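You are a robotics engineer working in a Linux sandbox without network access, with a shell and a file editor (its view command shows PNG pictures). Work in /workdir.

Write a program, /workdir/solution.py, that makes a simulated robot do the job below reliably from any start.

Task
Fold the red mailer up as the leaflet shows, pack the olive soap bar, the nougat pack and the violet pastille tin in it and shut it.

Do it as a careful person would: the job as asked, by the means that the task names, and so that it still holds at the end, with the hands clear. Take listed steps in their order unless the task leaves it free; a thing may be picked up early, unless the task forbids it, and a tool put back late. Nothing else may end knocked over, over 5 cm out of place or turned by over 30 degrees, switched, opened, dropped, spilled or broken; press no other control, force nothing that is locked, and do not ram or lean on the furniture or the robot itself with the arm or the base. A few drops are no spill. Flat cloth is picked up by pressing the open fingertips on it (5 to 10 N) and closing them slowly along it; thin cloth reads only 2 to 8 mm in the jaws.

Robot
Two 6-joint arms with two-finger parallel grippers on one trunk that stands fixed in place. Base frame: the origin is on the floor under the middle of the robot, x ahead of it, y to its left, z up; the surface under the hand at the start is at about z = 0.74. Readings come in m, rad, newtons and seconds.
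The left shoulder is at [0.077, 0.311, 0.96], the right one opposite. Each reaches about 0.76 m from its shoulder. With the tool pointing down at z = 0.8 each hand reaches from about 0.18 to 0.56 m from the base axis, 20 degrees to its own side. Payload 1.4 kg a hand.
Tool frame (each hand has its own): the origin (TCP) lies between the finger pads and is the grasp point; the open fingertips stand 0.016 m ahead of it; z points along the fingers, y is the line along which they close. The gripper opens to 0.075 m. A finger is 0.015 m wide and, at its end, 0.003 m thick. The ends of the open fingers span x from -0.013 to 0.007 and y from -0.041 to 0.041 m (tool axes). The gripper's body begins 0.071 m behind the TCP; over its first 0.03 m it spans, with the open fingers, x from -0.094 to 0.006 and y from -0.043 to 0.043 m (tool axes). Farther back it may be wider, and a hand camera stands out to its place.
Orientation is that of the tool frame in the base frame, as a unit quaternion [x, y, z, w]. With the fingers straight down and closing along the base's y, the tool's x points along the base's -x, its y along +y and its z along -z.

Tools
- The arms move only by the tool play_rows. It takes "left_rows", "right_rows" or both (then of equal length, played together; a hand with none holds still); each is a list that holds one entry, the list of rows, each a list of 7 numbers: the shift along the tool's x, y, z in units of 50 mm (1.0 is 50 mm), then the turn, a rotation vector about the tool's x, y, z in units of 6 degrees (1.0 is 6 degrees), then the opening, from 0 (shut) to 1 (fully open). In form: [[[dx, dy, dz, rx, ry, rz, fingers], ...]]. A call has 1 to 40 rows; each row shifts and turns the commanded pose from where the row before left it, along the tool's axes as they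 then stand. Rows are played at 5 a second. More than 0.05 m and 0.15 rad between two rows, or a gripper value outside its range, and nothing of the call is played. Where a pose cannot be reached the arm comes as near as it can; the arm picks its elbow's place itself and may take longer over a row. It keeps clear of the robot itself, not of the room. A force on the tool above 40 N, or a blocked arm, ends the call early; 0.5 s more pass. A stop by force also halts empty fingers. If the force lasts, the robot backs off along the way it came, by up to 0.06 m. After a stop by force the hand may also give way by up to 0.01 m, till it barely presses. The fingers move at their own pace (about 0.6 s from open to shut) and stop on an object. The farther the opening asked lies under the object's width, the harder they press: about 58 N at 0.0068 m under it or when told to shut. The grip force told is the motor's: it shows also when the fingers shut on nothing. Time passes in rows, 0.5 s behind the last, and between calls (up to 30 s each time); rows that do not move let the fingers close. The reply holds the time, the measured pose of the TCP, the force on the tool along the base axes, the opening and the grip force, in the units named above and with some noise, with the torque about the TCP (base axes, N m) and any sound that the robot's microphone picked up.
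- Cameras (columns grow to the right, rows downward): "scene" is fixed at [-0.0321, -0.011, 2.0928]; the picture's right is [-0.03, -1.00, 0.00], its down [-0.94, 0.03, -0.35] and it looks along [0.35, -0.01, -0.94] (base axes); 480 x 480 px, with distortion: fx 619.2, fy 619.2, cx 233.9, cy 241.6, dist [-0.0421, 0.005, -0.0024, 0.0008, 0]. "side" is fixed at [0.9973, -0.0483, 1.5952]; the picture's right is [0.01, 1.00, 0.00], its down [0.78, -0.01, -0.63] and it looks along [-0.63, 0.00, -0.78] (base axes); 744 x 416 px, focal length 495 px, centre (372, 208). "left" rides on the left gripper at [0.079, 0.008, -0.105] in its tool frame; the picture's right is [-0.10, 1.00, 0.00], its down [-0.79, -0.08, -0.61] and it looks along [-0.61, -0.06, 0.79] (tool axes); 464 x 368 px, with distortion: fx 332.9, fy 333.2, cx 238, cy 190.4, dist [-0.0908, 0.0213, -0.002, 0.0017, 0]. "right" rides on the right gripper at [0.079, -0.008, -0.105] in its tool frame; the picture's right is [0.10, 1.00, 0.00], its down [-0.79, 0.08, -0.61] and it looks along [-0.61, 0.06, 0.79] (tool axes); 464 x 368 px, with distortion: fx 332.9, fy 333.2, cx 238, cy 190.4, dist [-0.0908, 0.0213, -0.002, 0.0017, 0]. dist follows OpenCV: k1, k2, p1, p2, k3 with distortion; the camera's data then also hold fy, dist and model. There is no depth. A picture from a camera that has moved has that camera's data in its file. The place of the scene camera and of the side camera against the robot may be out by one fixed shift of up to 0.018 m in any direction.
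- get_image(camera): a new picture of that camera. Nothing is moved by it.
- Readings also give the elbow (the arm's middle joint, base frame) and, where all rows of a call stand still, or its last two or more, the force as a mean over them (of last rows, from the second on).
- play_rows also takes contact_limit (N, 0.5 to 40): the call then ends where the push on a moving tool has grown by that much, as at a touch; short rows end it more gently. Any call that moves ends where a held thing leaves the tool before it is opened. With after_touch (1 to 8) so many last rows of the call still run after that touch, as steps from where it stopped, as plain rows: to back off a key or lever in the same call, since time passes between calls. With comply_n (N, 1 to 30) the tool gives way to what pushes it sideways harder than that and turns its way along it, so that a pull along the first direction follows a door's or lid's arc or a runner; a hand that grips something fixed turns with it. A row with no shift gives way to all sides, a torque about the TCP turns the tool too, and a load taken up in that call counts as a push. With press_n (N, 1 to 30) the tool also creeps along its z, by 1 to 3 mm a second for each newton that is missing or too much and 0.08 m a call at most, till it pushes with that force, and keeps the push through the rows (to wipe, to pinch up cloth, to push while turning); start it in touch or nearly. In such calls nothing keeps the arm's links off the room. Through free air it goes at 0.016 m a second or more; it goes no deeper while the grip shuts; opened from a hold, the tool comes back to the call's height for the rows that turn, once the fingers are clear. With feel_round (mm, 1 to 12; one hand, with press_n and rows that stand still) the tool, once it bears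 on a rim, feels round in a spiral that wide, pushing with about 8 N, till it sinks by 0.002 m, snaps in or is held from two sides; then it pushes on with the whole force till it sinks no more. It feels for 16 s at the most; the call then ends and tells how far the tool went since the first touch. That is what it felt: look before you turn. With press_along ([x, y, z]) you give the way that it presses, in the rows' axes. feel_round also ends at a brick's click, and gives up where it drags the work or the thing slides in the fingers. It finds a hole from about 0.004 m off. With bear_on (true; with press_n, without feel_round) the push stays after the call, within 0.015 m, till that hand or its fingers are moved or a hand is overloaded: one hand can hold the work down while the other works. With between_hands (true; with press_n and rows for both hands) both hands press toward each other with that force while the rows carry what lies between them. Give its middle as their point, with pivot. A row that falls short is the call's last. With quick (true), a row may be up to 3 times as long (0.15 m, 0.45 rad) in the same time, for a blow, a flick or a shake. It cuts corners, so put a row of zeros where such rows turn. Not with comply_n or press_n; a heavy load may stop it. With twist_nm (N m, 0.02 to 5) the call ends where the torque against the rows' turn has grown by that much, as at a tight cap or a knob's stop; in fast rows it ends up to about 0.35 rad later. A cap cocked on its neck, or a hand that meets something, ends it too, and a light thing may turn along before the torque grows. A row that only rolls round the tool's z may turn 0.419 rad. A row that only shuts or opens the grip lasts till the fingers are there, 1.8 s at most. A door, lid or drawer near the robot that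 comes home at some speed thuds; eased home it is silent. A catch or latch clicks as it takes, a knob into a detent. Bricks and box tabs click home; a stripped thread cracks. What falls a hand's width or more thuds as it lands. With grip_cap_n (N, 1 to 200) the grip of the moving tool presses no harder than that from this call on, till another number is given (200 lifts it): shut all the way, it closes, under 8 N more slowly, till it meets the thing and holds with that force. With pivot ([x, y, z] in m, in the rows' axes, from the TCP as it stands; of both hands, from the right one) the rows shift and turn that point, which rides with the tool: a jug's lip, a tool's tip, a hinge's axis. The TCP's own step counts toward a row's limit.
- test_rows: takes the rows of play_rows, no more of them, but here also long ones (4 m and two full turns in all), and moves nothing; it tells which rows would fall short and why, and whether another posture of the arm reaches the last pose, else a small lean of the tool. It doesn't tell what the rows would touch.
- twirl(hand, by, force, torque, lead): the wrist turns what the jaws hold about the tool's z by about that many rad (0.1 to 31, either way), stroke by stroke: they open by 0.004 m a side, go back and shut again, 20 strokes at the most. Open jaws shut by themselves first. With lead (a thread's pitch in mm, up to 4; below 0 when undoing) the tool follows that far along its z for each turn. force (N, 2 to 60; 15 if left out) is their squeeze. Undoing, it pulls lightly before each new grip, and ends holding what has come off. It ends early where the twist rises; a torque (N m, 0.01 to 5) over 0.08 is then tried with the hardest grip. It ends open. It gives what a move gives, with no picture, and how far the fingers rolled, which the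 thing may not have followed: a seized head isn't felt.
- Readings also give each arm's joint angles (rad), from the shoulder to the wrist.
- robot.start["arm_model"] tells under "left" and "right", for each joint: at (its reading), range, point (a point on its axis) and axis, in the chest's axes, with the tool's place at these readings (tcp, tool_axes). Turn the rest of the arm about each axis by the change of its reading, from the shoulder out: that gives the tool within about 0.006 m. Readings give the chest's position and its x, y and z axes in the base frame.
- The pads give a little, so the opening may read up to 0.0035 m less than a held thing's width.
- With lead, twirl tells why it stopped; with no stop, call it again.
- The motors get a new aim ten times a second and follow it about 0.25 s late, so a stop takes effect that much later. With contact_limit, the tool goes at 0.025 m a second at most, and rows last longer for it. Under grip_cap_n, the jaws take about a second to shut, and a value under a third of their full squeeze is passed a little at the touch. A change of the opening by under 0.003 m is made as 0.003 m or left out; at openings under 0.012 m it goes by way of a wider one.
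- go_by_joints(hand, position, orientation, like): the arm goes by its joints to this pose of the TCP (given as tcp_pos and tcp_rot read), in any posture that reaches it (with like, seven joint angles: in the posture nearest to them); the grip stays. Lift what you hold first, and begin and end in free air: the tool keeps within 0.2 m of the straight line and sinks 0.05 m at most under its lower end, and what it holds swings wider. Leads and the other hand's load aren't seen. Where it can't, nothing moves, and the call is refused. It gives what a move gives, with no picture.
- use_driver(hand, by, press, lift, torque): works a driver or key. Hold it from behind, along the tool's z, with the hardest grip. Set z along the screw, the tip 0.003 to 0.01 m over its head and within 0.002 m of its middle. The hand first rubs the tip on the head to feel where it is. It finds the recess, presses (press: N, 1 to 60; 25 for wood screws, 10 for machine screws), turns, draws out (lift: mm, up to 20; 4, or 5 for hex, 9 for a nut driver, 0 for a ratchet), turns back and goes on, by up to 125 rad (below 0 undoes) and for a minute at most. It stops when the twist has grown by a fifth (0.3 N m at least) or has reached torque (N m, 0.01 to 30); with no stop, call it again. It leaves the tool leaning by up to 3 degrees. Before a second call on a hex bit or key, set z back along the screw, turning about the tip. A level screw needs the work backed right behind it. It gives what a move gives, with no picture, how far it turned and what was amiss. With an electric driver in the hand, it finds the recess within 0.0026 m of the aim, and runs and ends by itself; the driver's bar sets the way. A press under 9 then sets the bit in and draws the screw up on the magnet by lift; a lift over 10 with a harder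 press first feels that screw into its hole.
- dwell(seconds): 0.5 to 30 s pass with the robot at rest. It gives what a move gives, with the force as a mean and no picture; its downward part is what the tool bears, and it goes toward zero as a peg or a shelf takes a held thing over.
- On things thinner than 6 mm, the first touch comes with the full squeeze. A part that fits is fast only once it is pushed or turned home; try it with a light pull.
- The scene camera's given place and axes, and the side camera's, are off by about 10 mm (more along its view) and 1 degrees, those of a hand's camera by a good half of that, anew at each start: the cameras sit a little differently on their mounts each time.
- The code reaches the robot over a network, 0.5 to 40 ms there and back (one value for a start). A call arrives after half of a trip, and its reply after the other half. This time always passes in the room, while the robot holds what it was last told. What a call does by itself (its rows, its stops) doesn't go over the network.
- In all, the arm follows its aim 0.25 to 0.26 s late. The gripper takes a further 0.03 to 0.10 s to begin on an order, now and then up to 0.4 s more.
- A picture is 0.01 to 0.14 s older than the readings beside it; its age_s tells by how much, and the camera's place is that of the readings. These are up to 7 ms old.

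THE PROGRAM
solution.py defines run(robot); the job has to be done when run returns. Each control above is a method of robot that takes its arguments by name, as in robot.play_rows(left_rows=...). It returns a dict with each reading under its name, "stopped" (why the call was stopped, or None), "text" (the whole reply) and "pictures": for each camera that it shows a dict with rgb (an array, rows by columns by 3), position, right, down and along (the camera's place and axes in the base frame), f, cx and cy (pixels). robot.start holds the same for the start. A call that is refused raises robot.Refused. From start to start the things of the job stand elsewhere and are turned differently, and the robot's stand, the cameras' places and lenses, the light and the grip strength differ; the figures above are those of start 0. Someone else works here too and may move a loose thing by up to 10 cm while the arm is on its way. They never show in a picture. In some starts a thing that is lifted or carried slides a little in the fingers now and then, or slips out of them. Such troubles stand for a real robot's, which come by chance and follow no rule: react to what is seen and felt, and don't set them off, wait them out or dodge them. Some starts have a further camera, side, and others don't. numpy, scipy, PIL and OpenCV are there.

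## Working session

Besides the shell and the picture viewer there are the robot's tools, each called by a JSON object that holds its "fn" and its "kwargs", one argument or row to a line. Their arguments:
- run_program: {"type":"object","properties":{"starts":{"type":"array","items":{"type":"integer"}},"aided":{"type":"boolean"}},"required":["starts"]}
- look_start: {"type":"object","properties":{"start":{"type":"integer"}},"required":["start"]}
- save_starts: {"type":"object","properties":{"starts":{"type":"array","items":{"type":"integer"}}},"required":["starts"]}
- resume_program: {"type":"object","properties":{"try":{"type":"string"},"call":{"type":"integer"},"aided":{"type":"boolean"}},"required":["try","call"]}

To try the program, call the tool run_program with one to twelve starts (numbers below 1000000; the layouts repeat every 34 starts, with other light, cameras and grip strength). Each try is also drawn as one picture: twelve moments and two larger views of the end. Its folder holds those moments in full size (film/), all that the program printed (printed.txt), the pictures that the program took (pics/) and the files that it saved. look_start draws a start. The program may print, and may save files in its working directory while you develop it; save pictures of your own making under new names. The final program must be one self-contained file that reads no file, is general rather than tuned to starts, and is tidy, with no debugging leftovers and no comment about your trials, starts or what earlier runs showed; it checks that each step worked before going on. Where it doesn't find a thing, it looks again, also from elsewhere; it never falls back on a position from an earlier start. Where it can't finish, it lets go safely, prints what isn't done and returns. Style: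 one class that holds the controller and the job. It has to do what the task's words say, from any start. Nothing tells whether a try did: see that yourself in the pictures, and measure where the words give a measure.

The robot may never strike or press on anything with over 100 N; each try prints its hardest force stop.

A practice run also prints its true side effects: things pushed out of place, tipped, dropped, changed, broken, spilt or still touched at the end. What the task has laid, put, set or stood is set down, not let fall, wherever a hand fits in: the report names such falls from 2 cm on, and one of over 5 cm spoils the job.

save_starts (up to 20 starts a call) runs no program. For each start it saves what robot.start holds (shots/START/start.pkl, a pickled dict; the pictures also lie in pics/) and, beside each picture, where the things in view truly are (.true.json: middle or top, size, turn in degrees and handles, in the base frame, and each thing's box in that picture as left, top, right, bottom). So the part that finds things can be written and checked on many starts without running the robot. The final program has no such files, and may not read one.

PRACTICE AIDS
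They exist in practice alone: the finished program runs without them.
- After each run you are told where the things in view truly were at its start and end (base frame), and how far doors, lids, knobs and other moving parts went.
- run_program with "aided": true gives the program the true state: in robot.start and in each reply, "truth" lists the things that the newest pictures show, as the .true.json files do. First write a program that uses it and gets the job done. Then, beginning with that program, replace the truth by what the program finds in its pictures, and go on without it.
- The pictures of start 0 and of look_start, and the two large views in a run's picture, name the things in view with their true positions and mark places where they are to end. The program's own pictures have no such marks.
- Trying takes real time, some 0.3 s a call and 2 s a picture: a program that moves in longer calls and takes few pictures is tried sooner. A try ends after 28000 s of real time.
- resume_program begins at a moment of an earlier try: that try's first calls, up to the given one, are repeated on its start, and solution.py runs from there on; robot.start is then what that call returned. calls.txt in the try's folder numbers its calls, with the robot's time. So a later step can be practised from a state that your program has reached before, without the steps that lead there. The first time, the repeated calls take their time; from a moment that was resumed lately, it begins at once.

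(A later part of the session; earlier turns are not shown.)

```bash
cd /workdir && cat src/25_table.py src/40_fold.py
```

```text
    # ------------------------------------------------------------------ the table and the goods

    def survey(self, views):
        """Finds the bare strip of table round the blank: its near, left and right ends and the leaflet's foot."""
        cell = 0.004
        xs, ys = np.arange(0.08, 1.0, cell), np.arange(-0.7, 0.7, cell)
        bare = np.zeros((len(xs), len(ys)))
        for view in views:
            red_green, green_blue, green = np.moveaxis(view['colour'], -1, 0)
            off = np.maximum(np.abs(red_green) / 0.08, np.abs(green_blue) / 0.12)
            votes = 0.9 * ((off < 1) & (np.abs(green) < 0.45)) - 1.1 * ((off > 1.7) | (green < -1.1))
            bare += self.from_above(view, votes * ~(view['red'] | view['hidden']), xs, ys)

        def end(votes, start, way):
            """The index up to which the votes, counted from a start, are most for bare table."""
            return start + way * int(np.cumsum(votes[start::way]).argmax())

        i, j = np.searchsorted(xs, self.at(0.04, 0, 0)[0]), np.searchsorted(ys, self.at(0.04, 0, 0)[1])
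        rows = slice(i - 15, i + 35)
        for _ in range(2):
            right, left = (end(bare[rows].sum(axis=0), j, way) for way in (-1, 1))
            near = end(bare[:, right:left].sum(axis=1), i, -1)
            rows = slice(near, i + 35)
        self.near, self.left, self.right = xs[near], ys[left], ys[right]
        beyond = cv2.blur(bare, (5, 1))
        foot = np.array([xs[end(beyond[:, k] + 0.05, i, 1)] for k in range(right, left + 1)])
        self.far = np.stack([ys[right:left + 1], minimum_filter(median_filter(foot, 41), 5)], axis=1)

    def room_on_table(self, points):
        """How far points keep from the table's near and left edges, from the mat and from the leaflet."""
        x, y = points[..., 0], points[..., 1]
        return np.array([x - self.near, self.left - y, y - self.right, np.interp(y, *self.far.T) - x])

    def clutter(self, without=None):
        """Points on what stands about: the parts on the mat, the leaflets that lean back behind, and the goods."""
        x, y = np.meshgrid(np.arange(self.near, 0.9, 0.008), np.arange(-0.72, 0.5, 0.008))
        foot = np.where(y < self.right, self.near + 0.4, np.interp(y, *self.far.T))
        mat = y < self.right
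        for pose in self.goods.values():
            mat &= np.hypot(x - pose[0], y - pose[1]) > 0.07
        height = np.maximum(0.068 * mat, np.minimum(2 * (x - foot), 0.27) * (y < self.left))
        points = [np.stack([x, y, TABLE + height * part], axis=-1)[height > 0] for part in (0.3, 0.65, 1)]
        for name, pose in self.goods.items():
            outline = self.outline(name, pose)
            points += [np.linspace(outline, outline.mean(axis=0), 4).reshape(-1, 3)] * (name != without)
        return np.vstack(points)

    @staticmethod
    def outline(name, pose, top=THICK):
        """Points round the top face of one of the goods at a pose (x, y, heading of its length)."""
        width, length, _ = GOODS[name]
        around = np.arange(24) * np.pi / 12
        ring = np.stack([np.cos(around), np.sin(around)], axis=1)
        if width != length:
            ring /= np.abs(ring).max(axis=1)[:, None]
        return np.c_[ring * [length / 2, width / 2], np.zeros(24)] @ turn('z', pose[2]).T + [*pose[:2], TABLE + top]

    @staticmethod
    def likeness(name, view, inside):
        """For each pixel, from -1 to 1, how much it looks like one of the goods; 0 where the robot is in the way.

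        Inside the box no table shows, and the red card tints the goods."""
        def distance(colours):
            return np.min([np.linalg.norm((view['colour'] - colour) * [1, 0.8, 0.15], axis=-1) for colour in colours], axis=0)

        tints = np.outer(range(1 + 2 * inside), [0.1, -0.02, -0.3])
        others = [(0.61, -0.26, -0.5), (0.9, -0.15, -1.3)] if inside else [
            (0, 0, 0), (0, 0, -0.6), (0.3, -0.13, -0.3), (0.61, -0.26, -0.5), (-0.24, -0.38, -0.8), (-0.23, -0.35, 0.5),
            (-0.55, -0.9, -0.7)]
        mine = distance([colour + tint for colour in GOODS[name][2] for tint in tints])
        rest = distance(others + [GOODS[other][2][0] + tint for other in GOODS if other != name for tint in tints])
        return np.clip(2 * (rest - mine) / (rest + mine), -1, 1) * ~view['hidden']

    def screened(self, view, point):
        """Where in a view the panels are that stand between the camera and a point."""
        return self.silhouette(view, {name: (axes, origin) for name, (axes, origin) in self.frames().items()
                                      if (view['place'] - origin) @ axes[:, 2] * ((point - origin) @ axes[:, 2]) < 0}) > 0

    def mouth(self, view):
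        """Where in a view the open top of the box is."""
        corners = np.array([self.at(a * 0.051, b * 0.084, 0.064) for a, b in ((1, 1), (1, -1), (-1, -1), (-1, 1))])
        return cv2.fillConvexPoly(np.zeros(view['red'].shape, 'u1'), np.round(self.project(view, corners)).astype('i'), 1) > 0

    def spot(self, name, views, around=None, inside=False):
        """The pose of one of the goods: on the strip, within 0.13 m of a place, or in the box; None if it doesn't show."""
        cell, half, top = 0.003, 22, THICK + CARD * inside
        low, high = ([self.near, self.right], [self.near + 0.5, self.left]) if around is None else (
            around[:2] - 0.13, around[:2] + 0.13)
        xs, ys = (np.arange(a - half * cell, b + half * cell, cell) for a, b in zip(low, high))
        images = [self.likeness(name, view, inside) * (self.mouth(view) if inside else 1) for view in views]
        if around is not None:
            images = [image * ~self.screened(view, np.r_[around[:2], TABLE + top]) for view, image in zip(views, images)]
        evidence = np.sum([self.from_above(view, image, xs, ys, top) for view, image in zip(views, images)], axis=0)
        room = self.room_on_table(np.stack(np.meshgrid(xs, ys, indexing='ij'), axis=-1))
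        evidence = np.where((room.min(axis=0) > -0.025) & (room[3] > 0.01), evidence, np.minimum(evidence, 0)).astype('f')
        best = (0.15 * GOODS[name][0] * GOODS[name][1] / cell ** 2, None)
        for heading in range(0, 180, 10):
            shape = np.zeros((2 * half + 1,) * 2, 'f')
            cv2.fillPoly(shape, [np.round(self.outline(name, (0, 0, heading))[:, 1::-1] / cell + half).astype('i')], 1)
            rim = cv2.dilate(shape, np.ones((7, 7), 'u1')) - shape
            scores = (cv2.matchTemplate(evidence, shape, cv2.TM_CCORR)
                      - cv2.matchTemplate(np.maximum(evidence, 0), rim, cv2.TM_CCORR))
            _, score, _, (j, i) = cv2.minMaxLoc(scores)
            if score > best[0]:
                best = (score, np.array([xs[i + half], ys[j + half], heading]))
        if best[1] is None:
            return None
        xs, ys = (np.arange(-0.075, 0.075, 0.0015) + centre for centre in best[1][:2])
        grid = np.stack([*np.meshgrid(xs, ys, indexing='ij'), np.ones((len(xs), len(ys)))], axis=-1).astype('f')
        images = [self.from_above(view, image, xs, ys, top) for view, image in zip(views, images)]

        def shapes(pose):
            upper, lower = self.outline(name, pose, top), self.outline(name, pose, top - THICK)
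            for view in views:
                cast = lower + (view['place'] - lower) * THICK / (view['place'][2] - lower[0, 2])
                faces = ConvexHull(np.vstack([upper, cast])[:, :2]).equations.astype('f')
                yield np.clip(0.5 - (grid @ faces.T).max(axis=-1) / 0.003, 0, 1)

        pose = minimize(lambda pose: -sum((shape * image).sum() for shape, image in zip(shapes(pose), images)), best[1],
                        method='Nelder-Mead', options=dict(
                            initial_simplex=best[1] + np.vstack([np.zeros(3), np.diag([0.004, 0.004, 7])]), maxfev=70)).x
        shown = max((shape * np.sign(image)).sum() / shape.sum() for shape, image in zip(shapes(pose), images))
        return pose if shown > 0.35 else None

    # ------------------------------------------------------------------ strokes

    def crease(self, panel, angle):
        """A panel's rotation and shift, as frames gives them, were it folded to this angle."""
        return self.frames(fold={**self.fold, panel: angle})[panel]

    @staticmethod
    def between(keys, steps):
        """Values from key to key, no step in any column larger than the one given for it."""
        keys = np.array(keys, float)
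        values = [keys[0]] if len(keys) == 1 else []
        for key, following in zip(keys, keys[1:]):
            count = int(np.ceil((np.abs(following - key) / steps).max() - 1e-6))
            values += list(np.linspace(key, following, max(count, 1) + 1)[1:])
        return values

    def stroke(self, panel, edge, yaw, *keys, lift=0.0):
        """Poses in which the pad of the outer finger takes a panel round by a point (a, b) of its edge.

        The tool's yaw is about the one given. Each key gives: the panel's angle, how far the fingertip's leading
        corner reaches past the edge, the push toward the crease, the jaws' opening, and the tool's skew against
        the edge, its pitch, and its roll toward the crease."""
        inward = -PANELS[panel][1]
        sense = inward @ turn('z', yaw)[:, 1]
        path = []
        for angle, bite, push, opening, skew, pitch, roll in self.between(keys, [4, 0.005, 3, 0.15, 7.5, 7.5, 7.5]):
            frame, origin = self.crease(panel, angle)
            axes = self.aim(yaw + sense * skew, pitch, sense * roll)
            corner = origin + frame @ [*edge, 0] + bite * self.aim(yaw, 0, sense * roll)[:, 2]
            across = axes[:, 1] * np.sign(axes[:, 1] @ frame @ (inward + UP))
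            path.append((corner + 0.01 * axes[:, 0] + opening * JAW / 2 * across, axes, opening,
                         frame @ (push * inward + lift * UP)))
        return path

    def touch(self, panel, fold, spot, axes, opening=0.0, finger=0):
        """The pose in which the fingers touch a panel from outside at a spot (a, b), with the creases as in fold.

        With open jaws, finger is the side (tool y) of the one that touches."""
        fold = {**self.fold, **fold}
        family = [panel]
        for name, (parent, *_) in PANELS.items():
            if parent in family and abs(fold[name]) < 15:
                family.append(name)
        outlines = [PANELS[name][3][:, :2].astype('f') for name in family]
        frame, origin = self.frames(fold=fold)[panel]
        points = self.finger_points(0.0)
        points = points[points[:, 1] * finger >= 0] @ axes.T @ frame + [*spot, 0]
        depth = next((point[2] for point in points[np.argsort(-points[:, 2])] if any(
            cv2.pointPolygonTest(outline, point[:2].tolist(), True) > -0.001 for outline in outlines)), 0.0)
        return origin + frame @ [*spot, -depth - CARD / 2] - finger * opening * JAW / 2 * axes[:, 1], axes, opening

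    def shove(self, panel, *keys):
        """Poses in which the shut fingers push a panel round from outside.

        Each key gives: the panel's angle, the spot (a, b) of the pattern that the tips are at, and the tool's yaw,
        pitch and roll."""
        return [self.touch(panel, {panel: angle}, (a, b), self.aim(*lean))
                for angle, a, b, *lean in self.between(keys, [4, 0.012, 0.012, 7, 7, 7])]

    def roll_over(self, side, *keys):
        """Poses in which the inner finger takes a standing side wall's inner half over and down into the box.

        Each key gives: that half's angle from upright, the finger's distance from its crease, the jaws' opening,
        the tool's roll toward the box and the finger's push."""
        s = SIDE[side]
        path = []
        for angle, reach, opening, roll, push in self.between(keys, [6, 0.006, 0.12, 6, 2]):
            fold = {f'{side} outer': 91, f'{side} top': min(angle, 90), f'{side} inner': max(angle - 90, 0)}
            pose = self.touch(f'{side} inner', fold, (0.0, s * (0.163 + reach)), self.aim(0, 33, -s * roll), opening, -s)
            path.append((*pose, push * self.frames(fold={**self.fold, **fold})[f'{side} inner'][0][:, 2]))
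        return path

    def come_to(self, hand, pose, approach, within):
        """Brings a hand to a pose close to the mailer while nothing holds that, and sees that it is still there."""
        self.travel(hand, pose, approach)
        self.settle(hand, within)
        box, fold = self.box, dict(self.fold)
        self.track()
        if np.linalg.norm(self.box[:2] - box[:2]) > 0.01 or abs(wrap(self.box[2] - box[2])) > 5:
            raise Hindered('the mailer is no longer where it was')
        self.box, self.fold = box, fold

    def pin(self, hand, panel, a, b, axes, opening=0.0, force=16.0):
        """Presses a panel flat with the fingertips."""
        frame, origin = self.frames()[panel]
        self.come_to(hand, (origin + frame @ [a, b, 0.014], axes, opening), -0.025 * UP, 0.003)
        self.move(hand, (self.at(a, b, CARD),), (None, None, None, -force * UP), step=0.006)

    def get_under(self, hand, panel, edge, yaw, push=5.5):
        """Gets a finger under the edge of a flat panel while the other hand pins the blank.

        The fingertip rocks on the table: one corner lifts the edge by friction, then the other turns in under it.
        Gives the last key of that stroke."""
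        holder = OTHER[hand]
        way, crease = PANELS[panel][1:3]
        inward = turn('z', self.box[2]) @ -way
        per_mm = np.degrees(0.001 / (way[:2] @ edge - crease))
        keys = [(0, 0.0015, push, 0.55, 18, -12, 12), (8 * per_mm, 0, push, 0.55, 18, 14, 12),
                (8 * per_mm, 0, push, 0.55, -10, 20, 25), (20 * per_mm, 0, 3, 0.5, -4, 36, 36)]
        tip, axes, opening, _ = self.stroke(panel, edge, yaw, keys[0])[0]
        self.travel(hand, (tip + 0.008 * (UP - inward), axes, opening), -0.03 * UP)
        self.settle(hand)
        self.move(hand, (tip - 0.008 * inward, None, None, -5 * UP), (tip, None, None, 2 * inward - 5 * UP), step=0.004)
        pressing = self.goal[holder][3][2] * UP
        self.play({hand: self.line(hand, [(None, None, None, push * inward - 4 * UP)]),
                   holder: self.line(holder, [(None, None, None, pressing - push / 3 * inward)])})
        if (tip - self.pose(hand)[0]) @ inward > 0.004:
            self.move(hand, (None, None, None, (push + 2) * inward - 3 * UP))
        path = self.stroke(panel, edge, yaw, *keys)
        downs = np.interp(np.arange(len(path)), [-1, 3, 7, len(path) - 1], [4, 2, 1, 0])
        self.play({hand: [(*pose[:3], pose[3] - down * UP) for pose, down in zip(path, downs)]})
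        return keys[-1]

    def carry(self, hand, panel, *keys):
        """Poses in which a hand that pinches a panel moves the mailer.

        Each key gives: the mailer's pose, the floor's tilt, the panel's angle and the push down on the table."""
        frame, origin = self.frames()[panel]
        tip, axes, opening, force = self.goal[hand]
        tip, axes = frame.T @ (tip - origin), frame.T @ axes
        start = (*self.box, self.fold['floor'], self.fold[panel], -force[2])
        path = []
        for *box, self.fold['floor'], self.fold[panel], press in self.between([start, *keys], [0.012, 0.012, 4, 4, 4, 2]):
            self.box = np.array(box)
            frame, origin = self.frames()[panel]
            path.append((origin + frame @ tip, frame @ axes, opening, -press * UP))
        return path

    def pinch_pose(self, box, side, b, pitch):
        """The pose of jaws round the front wall, with their camera to one side and b off the middle toward it."""
        frame, origin = self.frames(box)['front']
        return origin + frame @ [-0.092, side * b, 0], frame @ turn('y', -90) @ self.lean(-90 * side, pitch)

    def pinch(self, hand, *grip):
        """Pinches the raised front wall from its free edge."""
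        tip, axes = self.pinch_pose(self.box, *grip)
        out = -self.frames()['front'][0][:, 0]
        self.come_to(hand, (tip + 0.04 * out, axes, 0.4), -0.02 * out, 0.002)
        self.move(hand, (tip,), (None, None, 0.0), (None,))
        if not 0.001 < self.width(hand) < 0.008:
            raise Hindered('the front wall is not in the jaws')

    def grip_lasts(self, hand, grip, boxes, space):
        """Through how many of these poses a hand can take the mailer in one grip; the fraction tells how easily."""
        tip, axes = self.pinch_pose(np.zeros(3), *grip)
        card = KDTree(self.card_points(np.zeros(3)))
        ease = np.minimum.accumulate(np.min(
            [self.ease_at(hand, boxes, tip + up * UP, axes, space, card)[0] for up in (0, 0.06)], axis=0))
        return (ease > 0.03).sum() + min(ease[ease > 0.03].min(initial=1), 0.5)

    def slide(self, to):
        """Brings the mailer to a pose by its front wall, in as many grips as the arms' reach demands."""
        for _ in range(4):
            if np.linalg.norm(to[:2] - self.box[:2]) < 0.012 and abs(to[2] - self.box[2]) < 5:
                return
            boxes, space = np.linspace(self.box, to, 13), self.free_space(self.clutter())
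            lasts, hand, grip = max((self.grip_lasts(hand, grip, boxes, space), hand, grip) for hand in SIDE
                                    for grip in itertools.product((1, -1), (0.045, 0), (10, 25, 40)))
            if lasts < 3:
                break
            self.pinch(hand, *grip)
            self.play({hand: self.carry(hand, 'front', (*boxes[int(lasts) - 1], 0, self.fold['front'], 1))})
            self.let_go(hand)
            self.park(hand)
            self.track()
            if lasts > len(boxes):
                return
        raise Hindered('the mailer is out of reach')

    def hold(self, hand, to, b=0.05, pitch=40.0, force=13.0, front=90.0):
        """Takes the mailer by its front wall, b toward the hand's side, slides it to a pose and presses it down."""
        grip = (SIDE[hand], b, pitch)
        if self.grip_lasts(hand, grip, self.box[None], self.free_space(self.clutter())) < 1:
            self.slide(to)
        self.pinch(hand, *grip)
        self.play({hand: self.carry(hand, 'front', (*to, 0, front, 1), (*to, 0, front, force))})
        self.track()

    def let_go(self, hand, opening=0.4):
        self.move(hand, (None, None, None, FREE), (None, None, opening), (None,), (self.goal[hand][0] + 0.07 * UP,))

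    def depth_in_blank(self, points, panels=PANELS):
        """How far inside these panels of the flat blank points (a, b) lie; below zero: how far outside."""
        cell, half = 0.002, 200
        shape = np.zeros((2 * half + 1,) * 2, 'u1')
        for name in panels:
            cv2.fillPoly(shape, [np.round(PANELS[name][3][:, :2] / cell + half).astype('i')], 1)
        shape = cv2.morphologyEx(shape, cv2.MORPH_CLOSE, np.ones((3, 3), 'u1'))
        depth = distance_transform_edt(shape) - distance_transform_edt(1 - shape)
        return self.sample(depth, np.clip(points / cell + half, 0, 2 * half)) * cell

    def stances(self, hand, nook, boxes, space):
        """The best ways for a fingertip to stand in a nook while the blank goes through these poses.

        Gives for each the tool's axes, and pose by pose the motors' angles and how easily it is taken."""
        tips = boxes * [1, 1, 0] + about(2, np.radians(boxes[:, 2])) @ [nook[0] / 1000, nook[1] / 1000, TABLE]
        leans = np.array(list(itertools.product(SIDE[hand] * np.arange(-120, 61, 20), (0, -12, 12, -24, 24, -34, 34))))
        axes = np.array([self.lean(yaw, 0, roll) for yaw, roll in leans])[:, None]
        room = np.minimum(self.room_on_table(tips).min(axis=0), space(tips + 0.016 * UP) - 0.008)
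        ease = np.minimum(self.ease(hand, tips, axes, space), 10 * room)
        ease[:, 0] = np.minimum(ease[:, 0], self.ease(hand, tips[0] + 0.04 * UP, axes[:, 0], space))
        ease = np.minimum.accumulate(np.minimum(ease, 0.3 - np.abs(leans[:, 1:]) / 200), axis=1)
        best = np.argsort(-(ease > 0.06).sum(axis=1) - np.maximum(ease, 0).mean(axis=1))[:8]
        return axes[best, 0], self.motor_joints(hand, tips, axes[best])[0], ease[best]

    def nook_grip(self, boxes):
        """Through how many of these poses two fingertips can take the blank between them, and their nooks and axes."""
        card, frames = self.card_points(), self.frames()
        space = self.free_space(self.clutter(), card[card[:, 2] > TABLE + 0.02])
        nooks = [nook for nook in NOOKS if frames[nook[3]][0][2, 2] > 0.99]
        stances = {(hand, nook): self.stances(hand, nook, boxes, space) for hand in SIDE for nook in nooks}
        best = (0, 0, None)
        for left, right in itertools.permutations(nooks, 2):
            way = np.degrees(np.arctan2(left[1] - right[1], left[0] - right[0]))
            slant = max(abs(wrap(way - left[2])), abs(wrap(way + 180 - right[2])))
            if slant > 46:
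                continue
            axes, joints, ease = zip(stances['left', left], stances['right', right])
            apart = self.apart({'left': joints[0][:, None], 'right': joints[1]})
            ease = np.minimum.accumulate(np.minimum(np.minimum(ease[0][:, None], ease[1]), 5 * apart), axis=-1)
            lasts = (ease > 0.06).sum(axis=-1)
            scores = lasts * (1 - max(slant - 36, 0) / 25) + 10 * np.where(ease > 0.06, ease, 0.3).min(axis=-1) * (lasts > 0)
            i, j = np.unravel_index(scores.argmax(), scores.shape)
            best = max(best, (scores[i, j], lasts[i, j], {'left': (left, axes[0][i]), 'right': (right, axes[1][j])}),
                       key=lambda choice: choice[0])
        return best[1:]

    def drag(self, boxes, grip):
        """Slides the flat blank through these poses between two fingertips that stand on the table in its nooks."""
        def place(hand, out=0.0):
            (a, b, heading, _), axes = grip[hand]
            return self.at(a / 1000, b / 1000, 0) + out * turn('z', self.box[2] + heading)[:, 0] + 0.0025 * axes[:, 0]

        def push(hand):
            across = place(OTHER[hand]) - place(hand)
            return 3 * across / np.linalg.norm(across) - 3.5 * UP

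        for hand in SIDE:
            self.come_to(hand, (place(hand, 0.014) + 0.012 * UP, grip[hand][1], 0.0), -0.03 * UP, 0.002)
        paths = {hand: self.line(hand, [(place(hand, 0.014),), (None, None, None, -3.5 * UP), (None,),
                                        (place(hand), None, None, push(hand)), (None,)], 0.0061) for hand in SIDE}
        self.play(paths)
        paths = {hand: [path[-1]] for hand, path in paths.items()}
        for self.box in self.between(boxes, [0.008, 0.008, 2.5]):
            for hand, path in paths.items():
                way = place(hand) - path[-1][0]
                path.append((place(hand), grip[hand][1], 0.0, push(hand) + 2.5 * way / (np.linalg.norm(way) + 0.001)))
        self.play(paths)
        self.play({hand: self.line(hand, [(None, None, None, FREE), (place(hand, 0.008) + 0.008 * UP,),
                                          (place(hand, 0.008) + 0.04 * UP,)]) for hand in SIDE})
```

```bash
cd /workdir && cat src/42_plan.py src/50_steps.py
```

```text
    # ------------------------------------------------------------------ where the work is done

    def blank_outline(self, box, panels=PANELS):
        return np.vstack([self.rim[name][0][::3] for name in panels]) @ turn('z', box[2]).T + [*box[:2], 0]

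    def ease_at(self, hand, boxes, tip, axes, space, card):
        """For the mailer at each of these poses: how easily a hand takes a pose that goes with it, and by which joints."""
        turns, places = about(2, np.radians(boxes[:, 2])), boxes * [1, 1, 0]
        tip, axes = places + turns @ tip, turns @ axes
        joints = self.motor_joints(hand, tip, axes)[0]
        links = (self.forward(hand, joints + self.offset[hand])[2][:, 2:] - places[:, None]) @ turns
        return np.minimum(self.ease(hand, tip, axes, space), 0.1 + 12 * (card.query(links)[0].min(axis=1) - 0.04)), joints

    def plan_station(self, name, space):
        """The mailer's pose in which the arms most easily reach all that a step asks, with room on the table."""
        headings, sweep, aside, standing, worker, holding, working = STATIONS[name]
        m = -1 if name.startswith('right') else 1
        hands = (OTHER[worker], worker)[::m]
        boxes = np.array(list(itertools.product(np.arange(0.33, 0.49, 0.01), np.arange(-0.13, 0.131, 0.01), headings))) * [1, 1, m]
        card = KDTree(self.card_points(np.zeros(3), {**dict.fromkeys(PANELS, 0), 'back': 85 * standing}))
        margins, joints, footing = [], {}, [(-0.045, 0.09, 0), (-0.045, -0.09, 0)]
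        for hand, poses in zip(hands, (holding, working)):
            for pose in np.reshape(poses, (-1, 6)) * [0.001, 0.001 * m, 0.001, m, 1, m]:
                ease, joints[hand] = self.ease_at(hand, boxes, pose[:3] + TABLE * UP, self.lean(*pose[3:]), space, card)
                margins += [ease, 0.2 + 10 * self.apart(joints)] if len(joints) > 1 and name != 'packing' else [ease]
                footing += [pose[:3]] * int(pose[2] < 0.005)
        outline = np.vstack([PANELS[panel][3] for panel in PANELS if name == 'blank' or 'inner' in panel])
        for points, edges, turns in ((np.array(footing), slice(4), [0]), (outline, slice(2, 4), sweep)):
            for turned in turns:
                placed = points @ about(2, -np.radians(boxes[:, 2] + turned)) + (boxes * [1, 1, 0])[:, None]
                margins.append(0.1 + 15 * self.room_on_table(placed)[edges].min(axis=(0, 2)))
        usual = [0.41, (self.left + self.right) / 2 + aside, boxes[:, 2].mean()]
        return boxes[((np.maximum(0.3 - np.array(margins), 0) ** 3).sum(axis=0) + (boxes - usual) ** 2 @ [0.3, 0.5, 2e-5]).argmin()]

    def way_of_blank(self):
        """Poses by which the flat blank goes to its station, turning about its middle."""
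        middle, goal = np.array([0.043, 0, 0]), self.stations['blank']
        start, end = (box[:2] + (turn('z', box[2]) @ middle)[:2] for box in (self.box, goal))
        turns = self.box[2] + wrap(goal[2] - self.box[2]) * np.linspace(0, 1, 25)
        way = []
        for t, heading in zip(np.linspace(0, 1, 25), turns):
            box = np.r_[start + (end - start) * t - (turn('z', heading) @ middle)[:2], heading]
            _, _, mat, leaflet = np.minimum(self.room_on_table(self.blank_outline(box)).min(axis=1) - 0.015, 0)
            way.append(box + np.array([leaflet, -mat, 0]) * (0 < t < 1))
        return way

    def clear_of_work(self, points, steps):
        """How far points on the table keep from what the mailer, and the fingers at its edges, sweep in these steps."""
        def local(boxes):
            return np.array([(points[..., :2] - box[:2]) @ turn('z', box[2])[:2, :2] for box in boxes])

        way = self.way_of_blank() if 'blank' in steps else [self.box]
        a, b = np.moveaxis(local(self.between([way[-1], *map(self.stations.get, steps)], [0.02, 0.02, 6])), -1, 0)
        gaps = [np.hypot(np.maximum(np.abs(a) - 0.056, 0), np.maximum(np.abs(b) - 0.226, 0))]
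        if 'blank' in steps:
            gaps.append(-self.depth_in_blank(local(way)))
        for step, finger in {'blank': (-0.135, 0.03), 'right wall': (0.008, -0.24), 'left wall': (0.008, 0.24)}.items():
            if step in steps:
                gaps.append(np.linalg.norm(local([self.stations[step]]) - finger, axis=-1) - 0.022)
        return np.vstack(gaps).min(axis=0)

    # ------------------------------------------------------------------ the walls

    def lift_front(self):
        """Tilts the floor up against the pinned back wall, which starts the back crease, and pinches the front wall."""
        edge, tilt = (-0.1172, 0.03), self.fold['back']
        self.pin('right', 'back', 0.097, 0.0, self.aim(90, 22, 40))
        if tilt < 15:
            first = self.get_under('left', 'floor', edge, 90)
        else:
            self.fold['floor'] = tilt
            self.track('floor')
            first = (max(self.fold['floor'] - 8, 10), 0.018, 0, 0.45, 0, 38, 45)
            pose = self.stroke('floor', edge, 90, first)[0]
            self.travel('left', pose[:3], 0.04 * pose[1][:, 2])
        keys = [(22, 0.006, 2, 0.45, 0, 38, 42), (45, 0.018, 0, 0.45, 0, 38, 45), (92, 0.02, 0, 0.45, 0, 38, 28)]
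        self.play({'left': self.stroke('floor', edge, 90, first, *(key for key in keys if key[0] > first[0]), lift=1.5),
                   'right': self.line('right', [(None, None, None, -16 * UP)])})
        self.catch_up('left', self.crease('floor', 92)[0][:, 2])
        self.wait(7)
        self.play({'left': self.stroke('floor', edge, 90, keys[-1], (64, 0.02, 0, 0.3, 0, 38, 26))})
        self.grip('left', 0.0)
        if self.width('left') < 0.001:
            raise Hindered('the front edge slid off the finger')
        self.fold.update(floor=64, back=64)
        self.shift('right', 0.02 * UP - 0.07 * self.goal['right'][1][:, 2])
        self.park('right')
        self.fold['back'] = 53
        self.play({'left': self.carry('left', 'front', (*self.box, 5, 59, 0), (*self.box, 0, 70, 3), (*self.box, 0, 90, 2))})

    def raise_front(self):
        """Takes the mailer by its front wall, and bends that well over, since card springs back."""
        if self.fold['front'] < 25:
            self.lift_front()
        else:
            self.pinch('left', -1, -0.03, 38)
        box = self.stations['overbend']
        self.play({'left': self.carry('left', 'front', (*box, 0, 90, 1), (*box, 0, 100, 3), (*box, 0, 147, 4))})
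        self.wait(12)
        self.play({'left': self.carry('left', 'front', (*box, 0, 86, 1), (*box[:2], -75, 0, 86, 1))})
        self.fold['back'] = 42
        self.let_go('left')
        self.park('left')
        self.track('front', 'back')

    def raise_back(self):
        """Pins the left side panel, and pushes the lid from behind till the back wall is bent well over."""
        self.slide(self.stations['back'])
        self.pin('left', 'left inner', 0.0, 0.196, self.aim(0, 15), 0.55)
        start = min(self.fold['back'] - 7, 80)
        keys = [(start, 0.208, -0.16, 10, 0, 62), (start, 0.208, -0.085, 10, 0, 62), (90, 0.208, -0.06, 10, 0, 58),
                (120, 0.18, -0.05, 10, 0, 48), (151, 0.135, -0.04, 10, 0, 35)]
        self.travel('right', self.shove('back', keys[0])[0])
        self.settle('right', 0.003)
        self.play({'right': self.shove('back', *keys)})
        self.catch_up('right', self.crease('back', 151)[0][:, 2])
        self.wait(22)
        self.play({'right': self.shove('back', keys[4], keys[3], (86, 0.208, -0.07, 10, 0, 54),
                                       (80, 0.208, -0.19, 10, 0, 54))})
        self.fold['back'] = 85
        self.park('right')
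        self.shift('left', 0.08 * UP)
        self.park('left')
        self.track('back')

    def fold_in(self, side, part):
        """Pushes an ear or a wing round from outside and well into the box, and keeps it there a while."""
        s, panel = SIDE[side], f'{side} {part}'
        a, keys = TUCKS[part]
        keys = [(angle, a, s * b, s * yaw, 0, -62 * s) for angle, b, yaw in keys]
        path, across, home = self.shove(panel, *keys), *(self.crease(panel, angle)[0][:, 2] for angle in (10, keys[-1][0]))
        path = [(path[0][0] - gap * across, *path[0][1:]) for gap in (0.022, 0.017, 0.012, 0.008, 0.004)] + path
        self.travel(side, path[0], 0.04 * path[0][1][:, 2])
        self.settle(side, 0.003)
        self.play({side: path + [(*path[-1], (2 if part == 'wing' else 1) * home)]})
        self.catch_up(side, home, 5)
        self.wait(12)
        if part == 'wing':
            self.play({side: self.shove(panel, keys[-1], (80, *keys[-1][1:]))})
        self.fold[panel] = 85
        self.shift(side, -0.09 * self.goal[side][1][:, 2])

    def fold_ears(self, side):
        self.hold(OTHER[side], self.stations[f'{side} ears'], -0.02, 25, 8)
        for part in ('back ear', 'front ear'):
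            if self.fold[f'{side} {part}'] < 65:
                self.fold_in(side, part)
        self.let_go(OTHER[side])
        self.park(OTHER[side])
        self.inspect([side], (0, 0.1, 0.03), (-90, -70, -50, -30), 0, f'{side} back ear', f'{side} front ear')

    def lift_side(self, side):
        """Gets under a flat side panel and lifts it upright once, so that it stays raised."""
        panel, top, edge = f'{side} outer', f'{side} top', (0.008, SIDE[side] * 0.2238)
        if self.fold[top] + self.fold[f'{side} inner'] < 15:
            under = self.get_under(side, panel, edge, 0)
            upright = (92, 0.018, 0, 0.45, 0, 33, 15)
            self.play({side: self.stroke(panel, edge, 0, under, (25, 0.006, 2, 0.45, 0, 35, 40),
                                         (50, 0.016, 0, 0.45, 0, 34, 38), upright, lift=1.5)})
            self.wait(4)
            self.play({side: self.stroke(panel, edge, 0, upright, (50, 0.016, 0, 0.45, 0, 33, 40),
                                         (50, -0.02, 0, 0.45, 0, 33, 40))})
            self.fold[panel] = 49
            self.track(panel)
            if self.fold[panel] > 25:
                return
            self.fold.update({panel: 0, top: 2 * self.fold[panel]})
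            self.track(top)
            if self.fold[top] < 15:
                raise Hindered(f'the {side} side panel slid off the finger')
        self.pull_side(side)

    def pull_side(self, side):
        """Where only the inner half of a side panel has come up: pinches that and pulls the outer half up by it."""
        s, outer, top, inner = SIDE[side], f'{side} outer', f'{side} top', f'{side} inner'

        def pose(angle, bend, out, opening):
            frame, origin = self.frames(fold={**self.fold, outer: angle, top: bend - self.fold[inner]})[inner]
            return origin + frame @ [0.008, s * (0.208 + out), 0], self.aim(0, 28, s * (angle + bend - 90)), opening

        angle, bend = self.fold[outer], self.fold[top] + self.fold[inner]
        self.travel(side, pose(angle, max(bend, 30), 0.03, 0.45), -0.02 * UP)
        self.settle(side, 0.002)
        self.move(side, pose(angle, max(bend, 30), 0, 0.45), (None, None, 0.0), (None,))
        if not 0.001 < self.width(side) < 0.008:
            raise Hindered(f'the {side} side panel is not in the jaws')
        self.play({side: [pose(*key, 0, 0.0) for key in self.between([(angle, max(bend, 30)), (35, 25), (86, 15)], [4, 4])]})
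        self.wait(4)
        self.play({side: [pose(*key) for key in self.between(
            [(86, 15, 0, 0), (48, 20, 0, 0), (48, 20, 0, 0.45), (48, 20, 0.04, 0.45)], [4, 4, 0.01, 0.15])]})
        self.fold.update({outer: 48, top: 20 - self.fold[inner]})
        self.track(outer, top)
        if self.fold[outer] < 25:
            raise Hindered(f'the {side} side panel does not stay up')

    def nudge_back(self, side):
        """Sets the back wall quite upright, so that its ear doesn't stand in the way of the side wall's top."""
        s = SIDE[side]
        keys = [(angle, 0.185, 0.11 * s, -10 * s, 0, -62 * s) for angle in (min(self.fold['back'], 80) - 9, 98, 74)]
        path = self.shove('back', *keys[:2])
        self.travel(side, path[0], 0.04 * path[0][1][:, 2])
        self.play({side: path})
        self.wait(3)
        self.play({side: self.shove('back', *keys[1:])})
        self.fold['back'] = 85
        self.shift(side, -0.06 * path[0][1][:, 2])

    def clasp(self, side, lean, depth, gap=None):
        """The pose of shut jaws round a rolled side wall, leaning into the box, with the tips so far below its top."""
        s, tilt = SIDE[side], np.radians(lean)
        axes = self.aim(0, 33, s * lean)
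        gap = gap or 0.0097 * np.cos(tilt) + depth * np.sin(tilt)
        return self.at(0.01, s * (0.0948 + depth * np.sin(tilt)), 0.0645 - depth) - gap / 2 * s * axes[:, 1], axes, 0.0, FREE

    def stand_side(self, side):
        """Poses in which a hand stands a raised side panel upright and rolls its inner half over the ears."""
        s, panel, start = SIDE[side], f'{side} outer', self.fold[f'{side} outer'] - 14
        keys = [(0, 0.034, 0, 20, 2), (30, 0.034, 0.5, 20, 3.5), (60, 0.034, 0.76, 18, 3), (90, 0.036, 0.7, 10, 3),
                (120, 0.042, 0.68, -4, 3), (150, 0.05, 0.58, -14, 2)]
        if self.fold[f'{side} top'] + self.fold[f'{side} inner'] < 45:
            return self.shove(panel, (start, 0, 0.2 * s, 0, 33, -52 * s), (60, 0, 0.197 * s, 0, 33, -42 * s),
                              (90, 0, 0.197 * s, 0, 33, -20 * s)) + self.roll_over(side, *keys)
        path = []
        for angle, roll in self.between([(np.clip(start, 25, 70), 42), (75, 34), (94, 20)], [4, 4]):
            frame, origin = self.crease(panel, angle)
            axes = self.aim(0, 33, -s * roll)
            path.append((origin + frame @ [0, s * 0.136, -CARD / 2] - s * 0.95 * JAW / 2 * axes[:, 1], axes, 0.95, FREE))
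        return path + self.roll_over(side, (105, 0.044, 0.8, 8, 1), *keys[-2:])

    def roll_side(self, side):
        """Rolls a side panel up and over the ears, and works its tabs into the floor's slots."""
        panels, holder = [f'{side} {part}' for part in ('outer', 'top', 'inner')], OTHER[side]
        first = not self.latched[holder]
        front = 83 if first else 90
        self.hold(holder, self.stations[f'{side} wall'], front=front)
        if self.fold[panels[0]] < 20:
            self.lift_side(side)
        if first:
            self.fold['front'] = front
            self.play({holder: self.carry(holder, 'front', (*self.box, 0, 90, 13))})
            self.nudge_back(side)
        path = self.stand_side(side)
        self.travel(side, path[0], 0.04 * path[0][1][:, 2])
        self.play({side: path})
        self.fold.update(dict.fromkeys(panels, 90))
        self.move(side, (*self.clasp(side, 14, 0.034, 0.04)[:2], 0.58), step=0.008)
        self.seat_tabs(side)
        self.let_go(holder)
        self.park(holder)
        self.track(*panels, hand=side)
        if self.fold[panels[0]] > 80 and self.fold[panels[1]] + self.fold[panels[2]] > 160:
            self.press_top(side)
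        self.seating = None
        self.park(side)
        self.track(*panels)

    def seat_tabs(self, side):
        """Squeezes the rolled wall, so that its tabs come over their slots, and rocks the jaws till they click in."""
        self.seating = side
        self.play({side: [self.clasp(side, 14, 0.036, 0.03)] * 3}, grip_cap_n=45)
        self.move(side, self.clasp(side, 14, 0.038))
        for press in (7, 7, 9, 11, 13):
            self.grip(side, (self.width(side) + 0.005) / JAW)
            self.move(side, (*self.clasp(side, 2, 0.036)[:2], 0.013 / JAW, FREE), step=0.003)
            self.grip(side, 0.0)
            self.move(side, (*self.clasp(side, 14, 0.036)[:3], -press * UP), step=0.003)
            if self.latched[side]:
                break
        self.grip(side, (self.width(side) + 0.005) / JAW)
        self.move(side, (None, None, 0.6, FREE), (None,), grip_cap_n=200)
        self.let_go(side, 0.8)
        if not self.latched[side]:
            self.move(side, (self.goal[side][0] + 0.06 * UP, None, 1.0))

    def press_top(self, side):
        """Presses the top of a rolled wall home."""
        b = SIDE[side] * 0.0875
        self.move(side, (self.at(0, b, 0.076), self.aim(0, 33), 0.0))
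        self.settle(side)
        self.move(side, (self.at(0, b, 0.069),), (None, None, None, -16 * UP), (None,), step=0.005)
        self.shift(side, 0.05 * UP)

    # ------------------------------------------------------------------ the lid

    def fold_wing(self, side):
        self.hold(OTHER[side], self.stations[f'{side} wing'])
        self.fold_in(side, 'wing')
        self.let_go(OTHER[side])
        self.park(OTHER[side])
        self.inspect([side], (0.04, 0.09, 0.11), (0, -15, -30, 15), 45, f'{side} wing', 'lid')

    def on_flap(self, hand, *keys):
        """Poses in which the pad of the upper finger bears on the tuck flap from outside.

        Each key gives: the flap's angle, how far the lid gives way, the tool's angle from upright, the tips'
        distance from the crease, the gap of the jaws, and the pushes down and toward the back."""
        s, back, path = SIDE[hand], turn('z', self.box[2])[:, 0], []
        for flap, lid, lean, reach, gap, down, push in self.between(keys, [5, 5, 5, 0.008, 0.008, 2, 2]):
            frame, origin = self.frames(fold={**self.fold, 'flap': flap, 'lid': self.fold['lid'] + lid})['flap']
            axes = self.aim(-90 * s, 36, s * lean)
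            clear = (0.058 - reach) * np.sin(np.radians(max(lean - flap - lid, 0)))
            path.append((origin + frame @ [0.2216 + reach, 0.015 * s, -0.002] + s * (clear - gap / 2) * axes[:, 1],
                         axes, gap / JAW, push * back - down * UP))
        return path

    def fold_flap(self, hand):
        """Pinches the tuck flap and breaks its crease, then presses its end down till it is bent well over."""
        self.slide(self.stations['lid'])
        start = self.fold['flap']
        if start < 30:
            path = []
            for flap, back, down in self.between([(start, 0, 0), (start, 0, 7), (start + 20, 2.5, 7), (50, 1.5, 6),
                                                  (78, 0.5, 4), (42, 0, 0)], [5, 1, 3.5]):
                frame, origin = self.crease('flap', flap)
                path.append((origin + frame @ [0.2336, 0.015 * SIDE[hand], 0],
                             frame @ turn('y', 90) @ self.lean(-90 * SIDE[hand], 36), 0.0,
                             back * turn('z', self.box[2])[:, 0] - down * UP))
            self.come_to(hand, (path[0][0] - 0.07 * path[0][1][:, 2], path[0][1], 0.5), FREE, 0.004)
            self.move(hand, path[0][:2])
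            self.settle(hand, 0.002)
            self.grip(hand, 0.0)
            if self.width(hand) < 0.001:
                raise Hindered('the tuck flap is not in the jaws')
            self.play({hand: path[:-8]})
            self.wait(3)
            self.play({hand: path[-8:] + self.on_flap(hand, *[(36, 0, 42, 0.012, 0.014, 0, 0)] * 3,
                                                      (36, 0, 42, 0.052, 0.014, 0, 0))})
            start = 42
        else:
            pose = self.on_flap(hand, (start - 8, 0, min(start, 70), 0.052, 0.025, 0, 0))[0]
            self.travel(hand, pose, 0.03 * pose[1][:, 2])
            self.settle(hand, 0.002)
        keys = [(start - 6, 0, min(start, 70), 0.052, 0.014, 0, 0), (start - 2, 1, min(start + 20, 76), 0.052, 0.02, 1.5, 0.5),
                (max(start, 66), 3, 76, 0.053, 0.02, 4, 0.5), (90, 5, 72, 0.052, 0.02, 4, 0.5),
                (110, 3, 68, 0.048, 0.02, 3.5, 1), (132, 1, 66, 0.046, 0.02, 3, 1.5)]
        self.play({hand: self.on_flap(hand, *keys)})
        self.wait(8)
        self.play({hand: self.on_flap(hand, keys[-1], (100, 1, 66, 0.046, 0.02, 0, 0), (64, 0, 66, 0.048, 0.02, 0, 0),
                                      (64, 0, 66, 0.085, 0.02, 0, 0))})
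        self.fold['flap'] = 78
        self.park(hand)
        self.track('flap', 'lid')

    def astride(self, hand, *keys):
        """Poses in which the jaws stand astride the corner between lid and tuck flap.

        Each key gives: the angles of lid and flap, the front finger's distance from the flap's crease, and the pushes
        toward the lid's crease and round it."""
        s, path = SIDE[hand], []
        for lid, flap, reach, down, push in self.between(keys, [4, 5, 0.005, 2, 2]):
            lean = np.interp(lid, [10, 20, 40, 56, 70], [2, 5, 15, 27, 35])
            frames = self.frames(fold={**self.fold, 'lid': lid, 'flap': flap})
            axes, (frame, origin) = self.aim(-90 * s, 36, s * lean), frames['lid']
            front = frames['flap'][1] + frames['flap'][0] @ [0.2216 + reach, 0.012 * s, -0.002]
            gap = ((front - origin) @ frame[:, 2] + 0.002) / -(s * axes[:, 1] @ frame[:, 2])
            gap = min(gap + 0.0006 * max(115 - flap, 0), 0.056)
            path.append((front + gap / 2 * s * axes[:, 1], axes, gap / JAW, frame @ [-down, 0, push]))
        return path

    def lower_lid(self, hand):
        """Keeps the tuck flap bent between the jaws while they lower the lid, till the flap is inside the front wall."""
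        lid = self.fold['lid']
        keys = [(lid + 2, self.fold['flap'], 0.046, 0, 0), (lid + 5, max(95, self.fold['flap']), 0.046, 2.5, 0),
                (lid + 3, 112, 0.042, 2.5, 0), (lid + 2, 124, 0.036, 2.5, 0), (lid + 6, 124, 0.036, 3, 2.5)]
        keys += [key for key in [(20, 123, 0.036, 2.5, 3.5), (40, 122, 0.035, 2, 3.5), (56, 121, 0.034, 2, 3.5),
                                 (70, 120, 0.032, 1.5, 3.5)] if key[0] > lid + 6]
        tip, axes, opening, _ = self.astride(hand, keys[0])[0]
        self.come_to(hand, (tip - 0.012 * axes[:, 2], axes, opening), -0.01 * UP, 0.002)
        self.play({hand: self.line(hand, [(tip,)], 0.008) + self.astride(hand, *keys)})
        self.catch_up(hand, self.crease('lid', 70)[0][:, 2], 7)

    def on_lid(self, hand, *keys):
        """Poses in which the rear finger bears on the lid.

        Each key gives: the lid's angle, the gap of the jaws, the tool's angle from upright and the push."""
        s, path = SIDE[hand], []
        for lid, gap, lean, push in self.between(keys, [4, 0.008, 5, 2]):
            axes, (frame, origin) = self.aim(-90 * s, 36, s * lean), self.crease('lid', lid)
            path.append((origin + frame @ [0.1896, 0.012 * s, -CARD / 2] - gap / 2 * s * axes[:, 1], axes, gap / JAW,
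                         push * frame[:, 2]))
        return path

    def shut_lid(self, hand):
        """Lowers the lid, presses it home, and looks from both sides whether it stays shut with flap and wings inside."""
        self.slide(self.stations['lid'])
        if self.fold['lid'] < 62:
            self.lower_lid(hand)
            push = np.linalg.norm(self.goal[hand][3])
            keys = [(70, 0.037, 35, push), (74, 0.045, 14, push), (78, 0.065, 5, push), (90, 0.07, 0, 9)]
        else:
            keys = [(self.fold['lid'] - 12, 0.07, 0, 0), (self.fold['lid'], 0.07, 0, 0), (91, 0.07, 0, 13)]
            self.come_to(hand, self.on_lid(hand, keys[0])[0][:3], -0.02 * UP, 0.003)
        self.play({hand: self.on_lid(hand, *keys)})
        self.wait(10)
        self.fold.update(lid=90, flap=90)
        self.shift(hand, 0.06 * UP)
        self.wait(5)
        self.inspect([hand, OTHER[hand]], (-0.02, 0.05, 0.05), (-75, -60, -90, -45), 60, 'lid', 'flap', 'left wing', 'right wing')
```

```bash
cd /workdir && cat dev/full.py | head -120; dev/lg 076 15 'packing the nougat' | cut -c1-300 | tail -40
```

```text
def nudge(J,side): MailerJob.nudge_back(J,side); J.see('nudged','scene')
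Dev.nudge_back=nudge
def experiment(J):
    J.until=UNTIL; J.do()
== 076_start15
#411 !! While packing the pastille tin: the pastille tin is nowhere to be seen | ABORT mishaps | clock 861.9 real 1291 cpu 68
```

```bash
cd /workdir && cat dev/lg; ls dev; dev/lg 076 15 | cut -c1-330 | tail -40
```

```text
#!/usr/bin/env python3
# lg [RUN] [start] [fromstep]: compact logs, one line per step
import sys,glob,re,os
os.chdir('/workdir'); a=sys.argv[1:]; run=a[0] if a and a[0]!='.' else sorted(os.listdir('runs'))[-1][:3]
for d in sorted(glob.glob(f'runs/{run}_*')):
    if len(a)>1 and a[1]!='.' and d.split('start')[-1] not in a[1].split(','): continue
    t=open(d+'/log.txt').read(); t=re.sub(r'\n#\d+ (?![>!])',' | ',t); t=re.sub(r'(?<![\d])0\.','.',t); t=re.sub(' +',' ',t).replace('> ','')
    L=t.strip().split('\n')
    if len(a)>2: L=L[next((i for i,l in enumerate(L) if re.search(a[2],l)),len(L)-1):]
    print('==',d[5:]); print('\n'.join(l for l in L if not re.fullmatch(r'#\d+ \d+ finding [a-z ]+',l)))
ang
base.py
data.py
dry.py
e1.py
e2.py
e3.py
e4.py
ed.py
ends.py
fake.py
full.py
harness.py
harness_old.py
keys.py
kin.py
l2
lg
mk.py
mk.sh
mont.py
off.py
reach.py
refit.py
show.py
smoke.py
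tr
tx
w1.py
wA.py
x1.py
x10.py
x11.py
x12.py
x13.py
x14.py
x15.py
x16.py
x17.py
x18.py
x19.py
x2.py
x20.py
x21.py
x22.py
x23.py
x24.py
x25.py
x3.py
x4.py
x5.py
x6.py
x7.py
x8.py
x9.py
y1.py
z1.py
z2.py
== 076_start15
#36 5 moving nougat pack aside
#56 6 turning blank | = B(354 -54 29) | = B(354 -54 29) | = B(418 8 -64) 
#71 7 raising front wall | = B(418 7 -64) | = B(414 10 -75) d(4 -10 -0) front=?/85 back=?/39
#95 8 raising back wall | = B(415 10 -75) front=85 back=39 LFE=-10/-1 RFE=-10/-0 | = B(413 -9 -30) e(1 0 -0) | = B(414 -9 -30) e(2 -0 -0) LFE=-10/0 | = B(411 -8 -31) back=?/90
#120 9 folding left ears | = B(410 -8 -31) back=86/90 LFE=-10/0 LBE=-8/-0 RFE=-10/-1 | = B(411 -35 -0) front=89 back=81/90 LFE=-10/-0 RFE=-10/-1 RBE=-8/-0 | = B(411 -35 -0) back=75/90 LFE=90 LBE=85
#144 10 folding right ears | = B(411 -36 -0) back=75/90 | = B(417 -6 -1) d(-3 -6 -1) back=74/90 | = B(417 -4 -0) back=77/90 RFE=92 RBE=83
#170 11 locking right wall | = B(417 -4 -0) back=77/90 | = B(414 30 -10) d(-6 -10 -2) front=82 back=76/90 | = B(414 32 -10) e(0 3 0) back=76/90 RO=49 | see nudged M [0 -3 2] -0 t0 front=89 back=86 | ~ STOP [('right', "row 1: the arm can't take that pose from this posture; short by .0 m and .07 rad")] | ~ SOUND click, click | = B
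#224 12 locking left wall | = B(413 35 -9) RT=93 RI=86/90 | = B(419 -28 6) d(-1 12 2) | = B(419 -28 6) LO=49 | ~ STOP stopped in row 2 (left hand): the held thing left the tool; the commanded pose is now the measured one [] | ~ SOUND click, click | ~ STOP [('left', "row 1: the arm can't take that pose from this posture; short by
#259 !! While locking the left wall: stopped in row 3 (left hand): the force on the tool passed its limit at 40 N (the readings are from after the stop); the commanded pose is no | = B(420 -30 7) 
#269 13 packing soap bar | = B(420 -31 7) LBE=90 LO=90 LT=85/90 LI=94/90 | = B(371 -13 -4) | = B(371 -13 -4) | = B(371 -13 -4) | o soap ssl e(-1 0 0) in [4 46 11] -1 t0
#303 14 packing nougat pack | = B(371 -13 -4) | = B(371 -13 -4) | o noug ssr e(1 1 -1) in [29 -32 11] -89 t0
#327 15 packing pastille tin | = B(371 -13 -4) | ~ SOUND thud | ~ STOP stopped in row 13 (left hand): the held thing left the tool; the commanded pose is now the measured one []
#343 !! While packing the pastille tin: stopped in row 13 (left hand): the held thing left the tool; the commanded pose is now the measured one | ~ STOP stopped in row 3 (left hand): the arm was blocked (hand on something outside); the commanded pose is now the m [] | = B(370 -6 -13) d(-1 7 -9)
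#352 16 packing pastille tin | = B(370 -7 -13) back=91 | = B(369 -8 -4) | = B(369 -7 -4) | o past unseen ssl | o past unseen ss | o past unseen l | o past unseen l | o past unseen l | o past unseen r | o past unseen r | o past unseen r
#383 !! While packing the pastille tin: the pastille tin is nowhere to be seen | ~ UNREACH right [.4384 -.1554 .9901] -.06702 [.3991 .6841 .7855 1.603 1.504 -.6339] | ~ UNREACH right [.4487 -.1532 1.019] -.1842 [.395 .7469 .5497 1.715 1.505 -.6356] | = B(369 -7 -4) 
#391 17 packing pastille tin | = B(370 -7 -4) | o past unseen ssl | o past unseen ss | o past unseen l | o past unseen l | o past unseen l | o past unseen r | o past unseen r | o past unseen r
#411 !! While packing the pastille tin: the pastille tin is nowhere to be seen | ABORT mishaps | clock 861.9 real 1291 cpu 68
```

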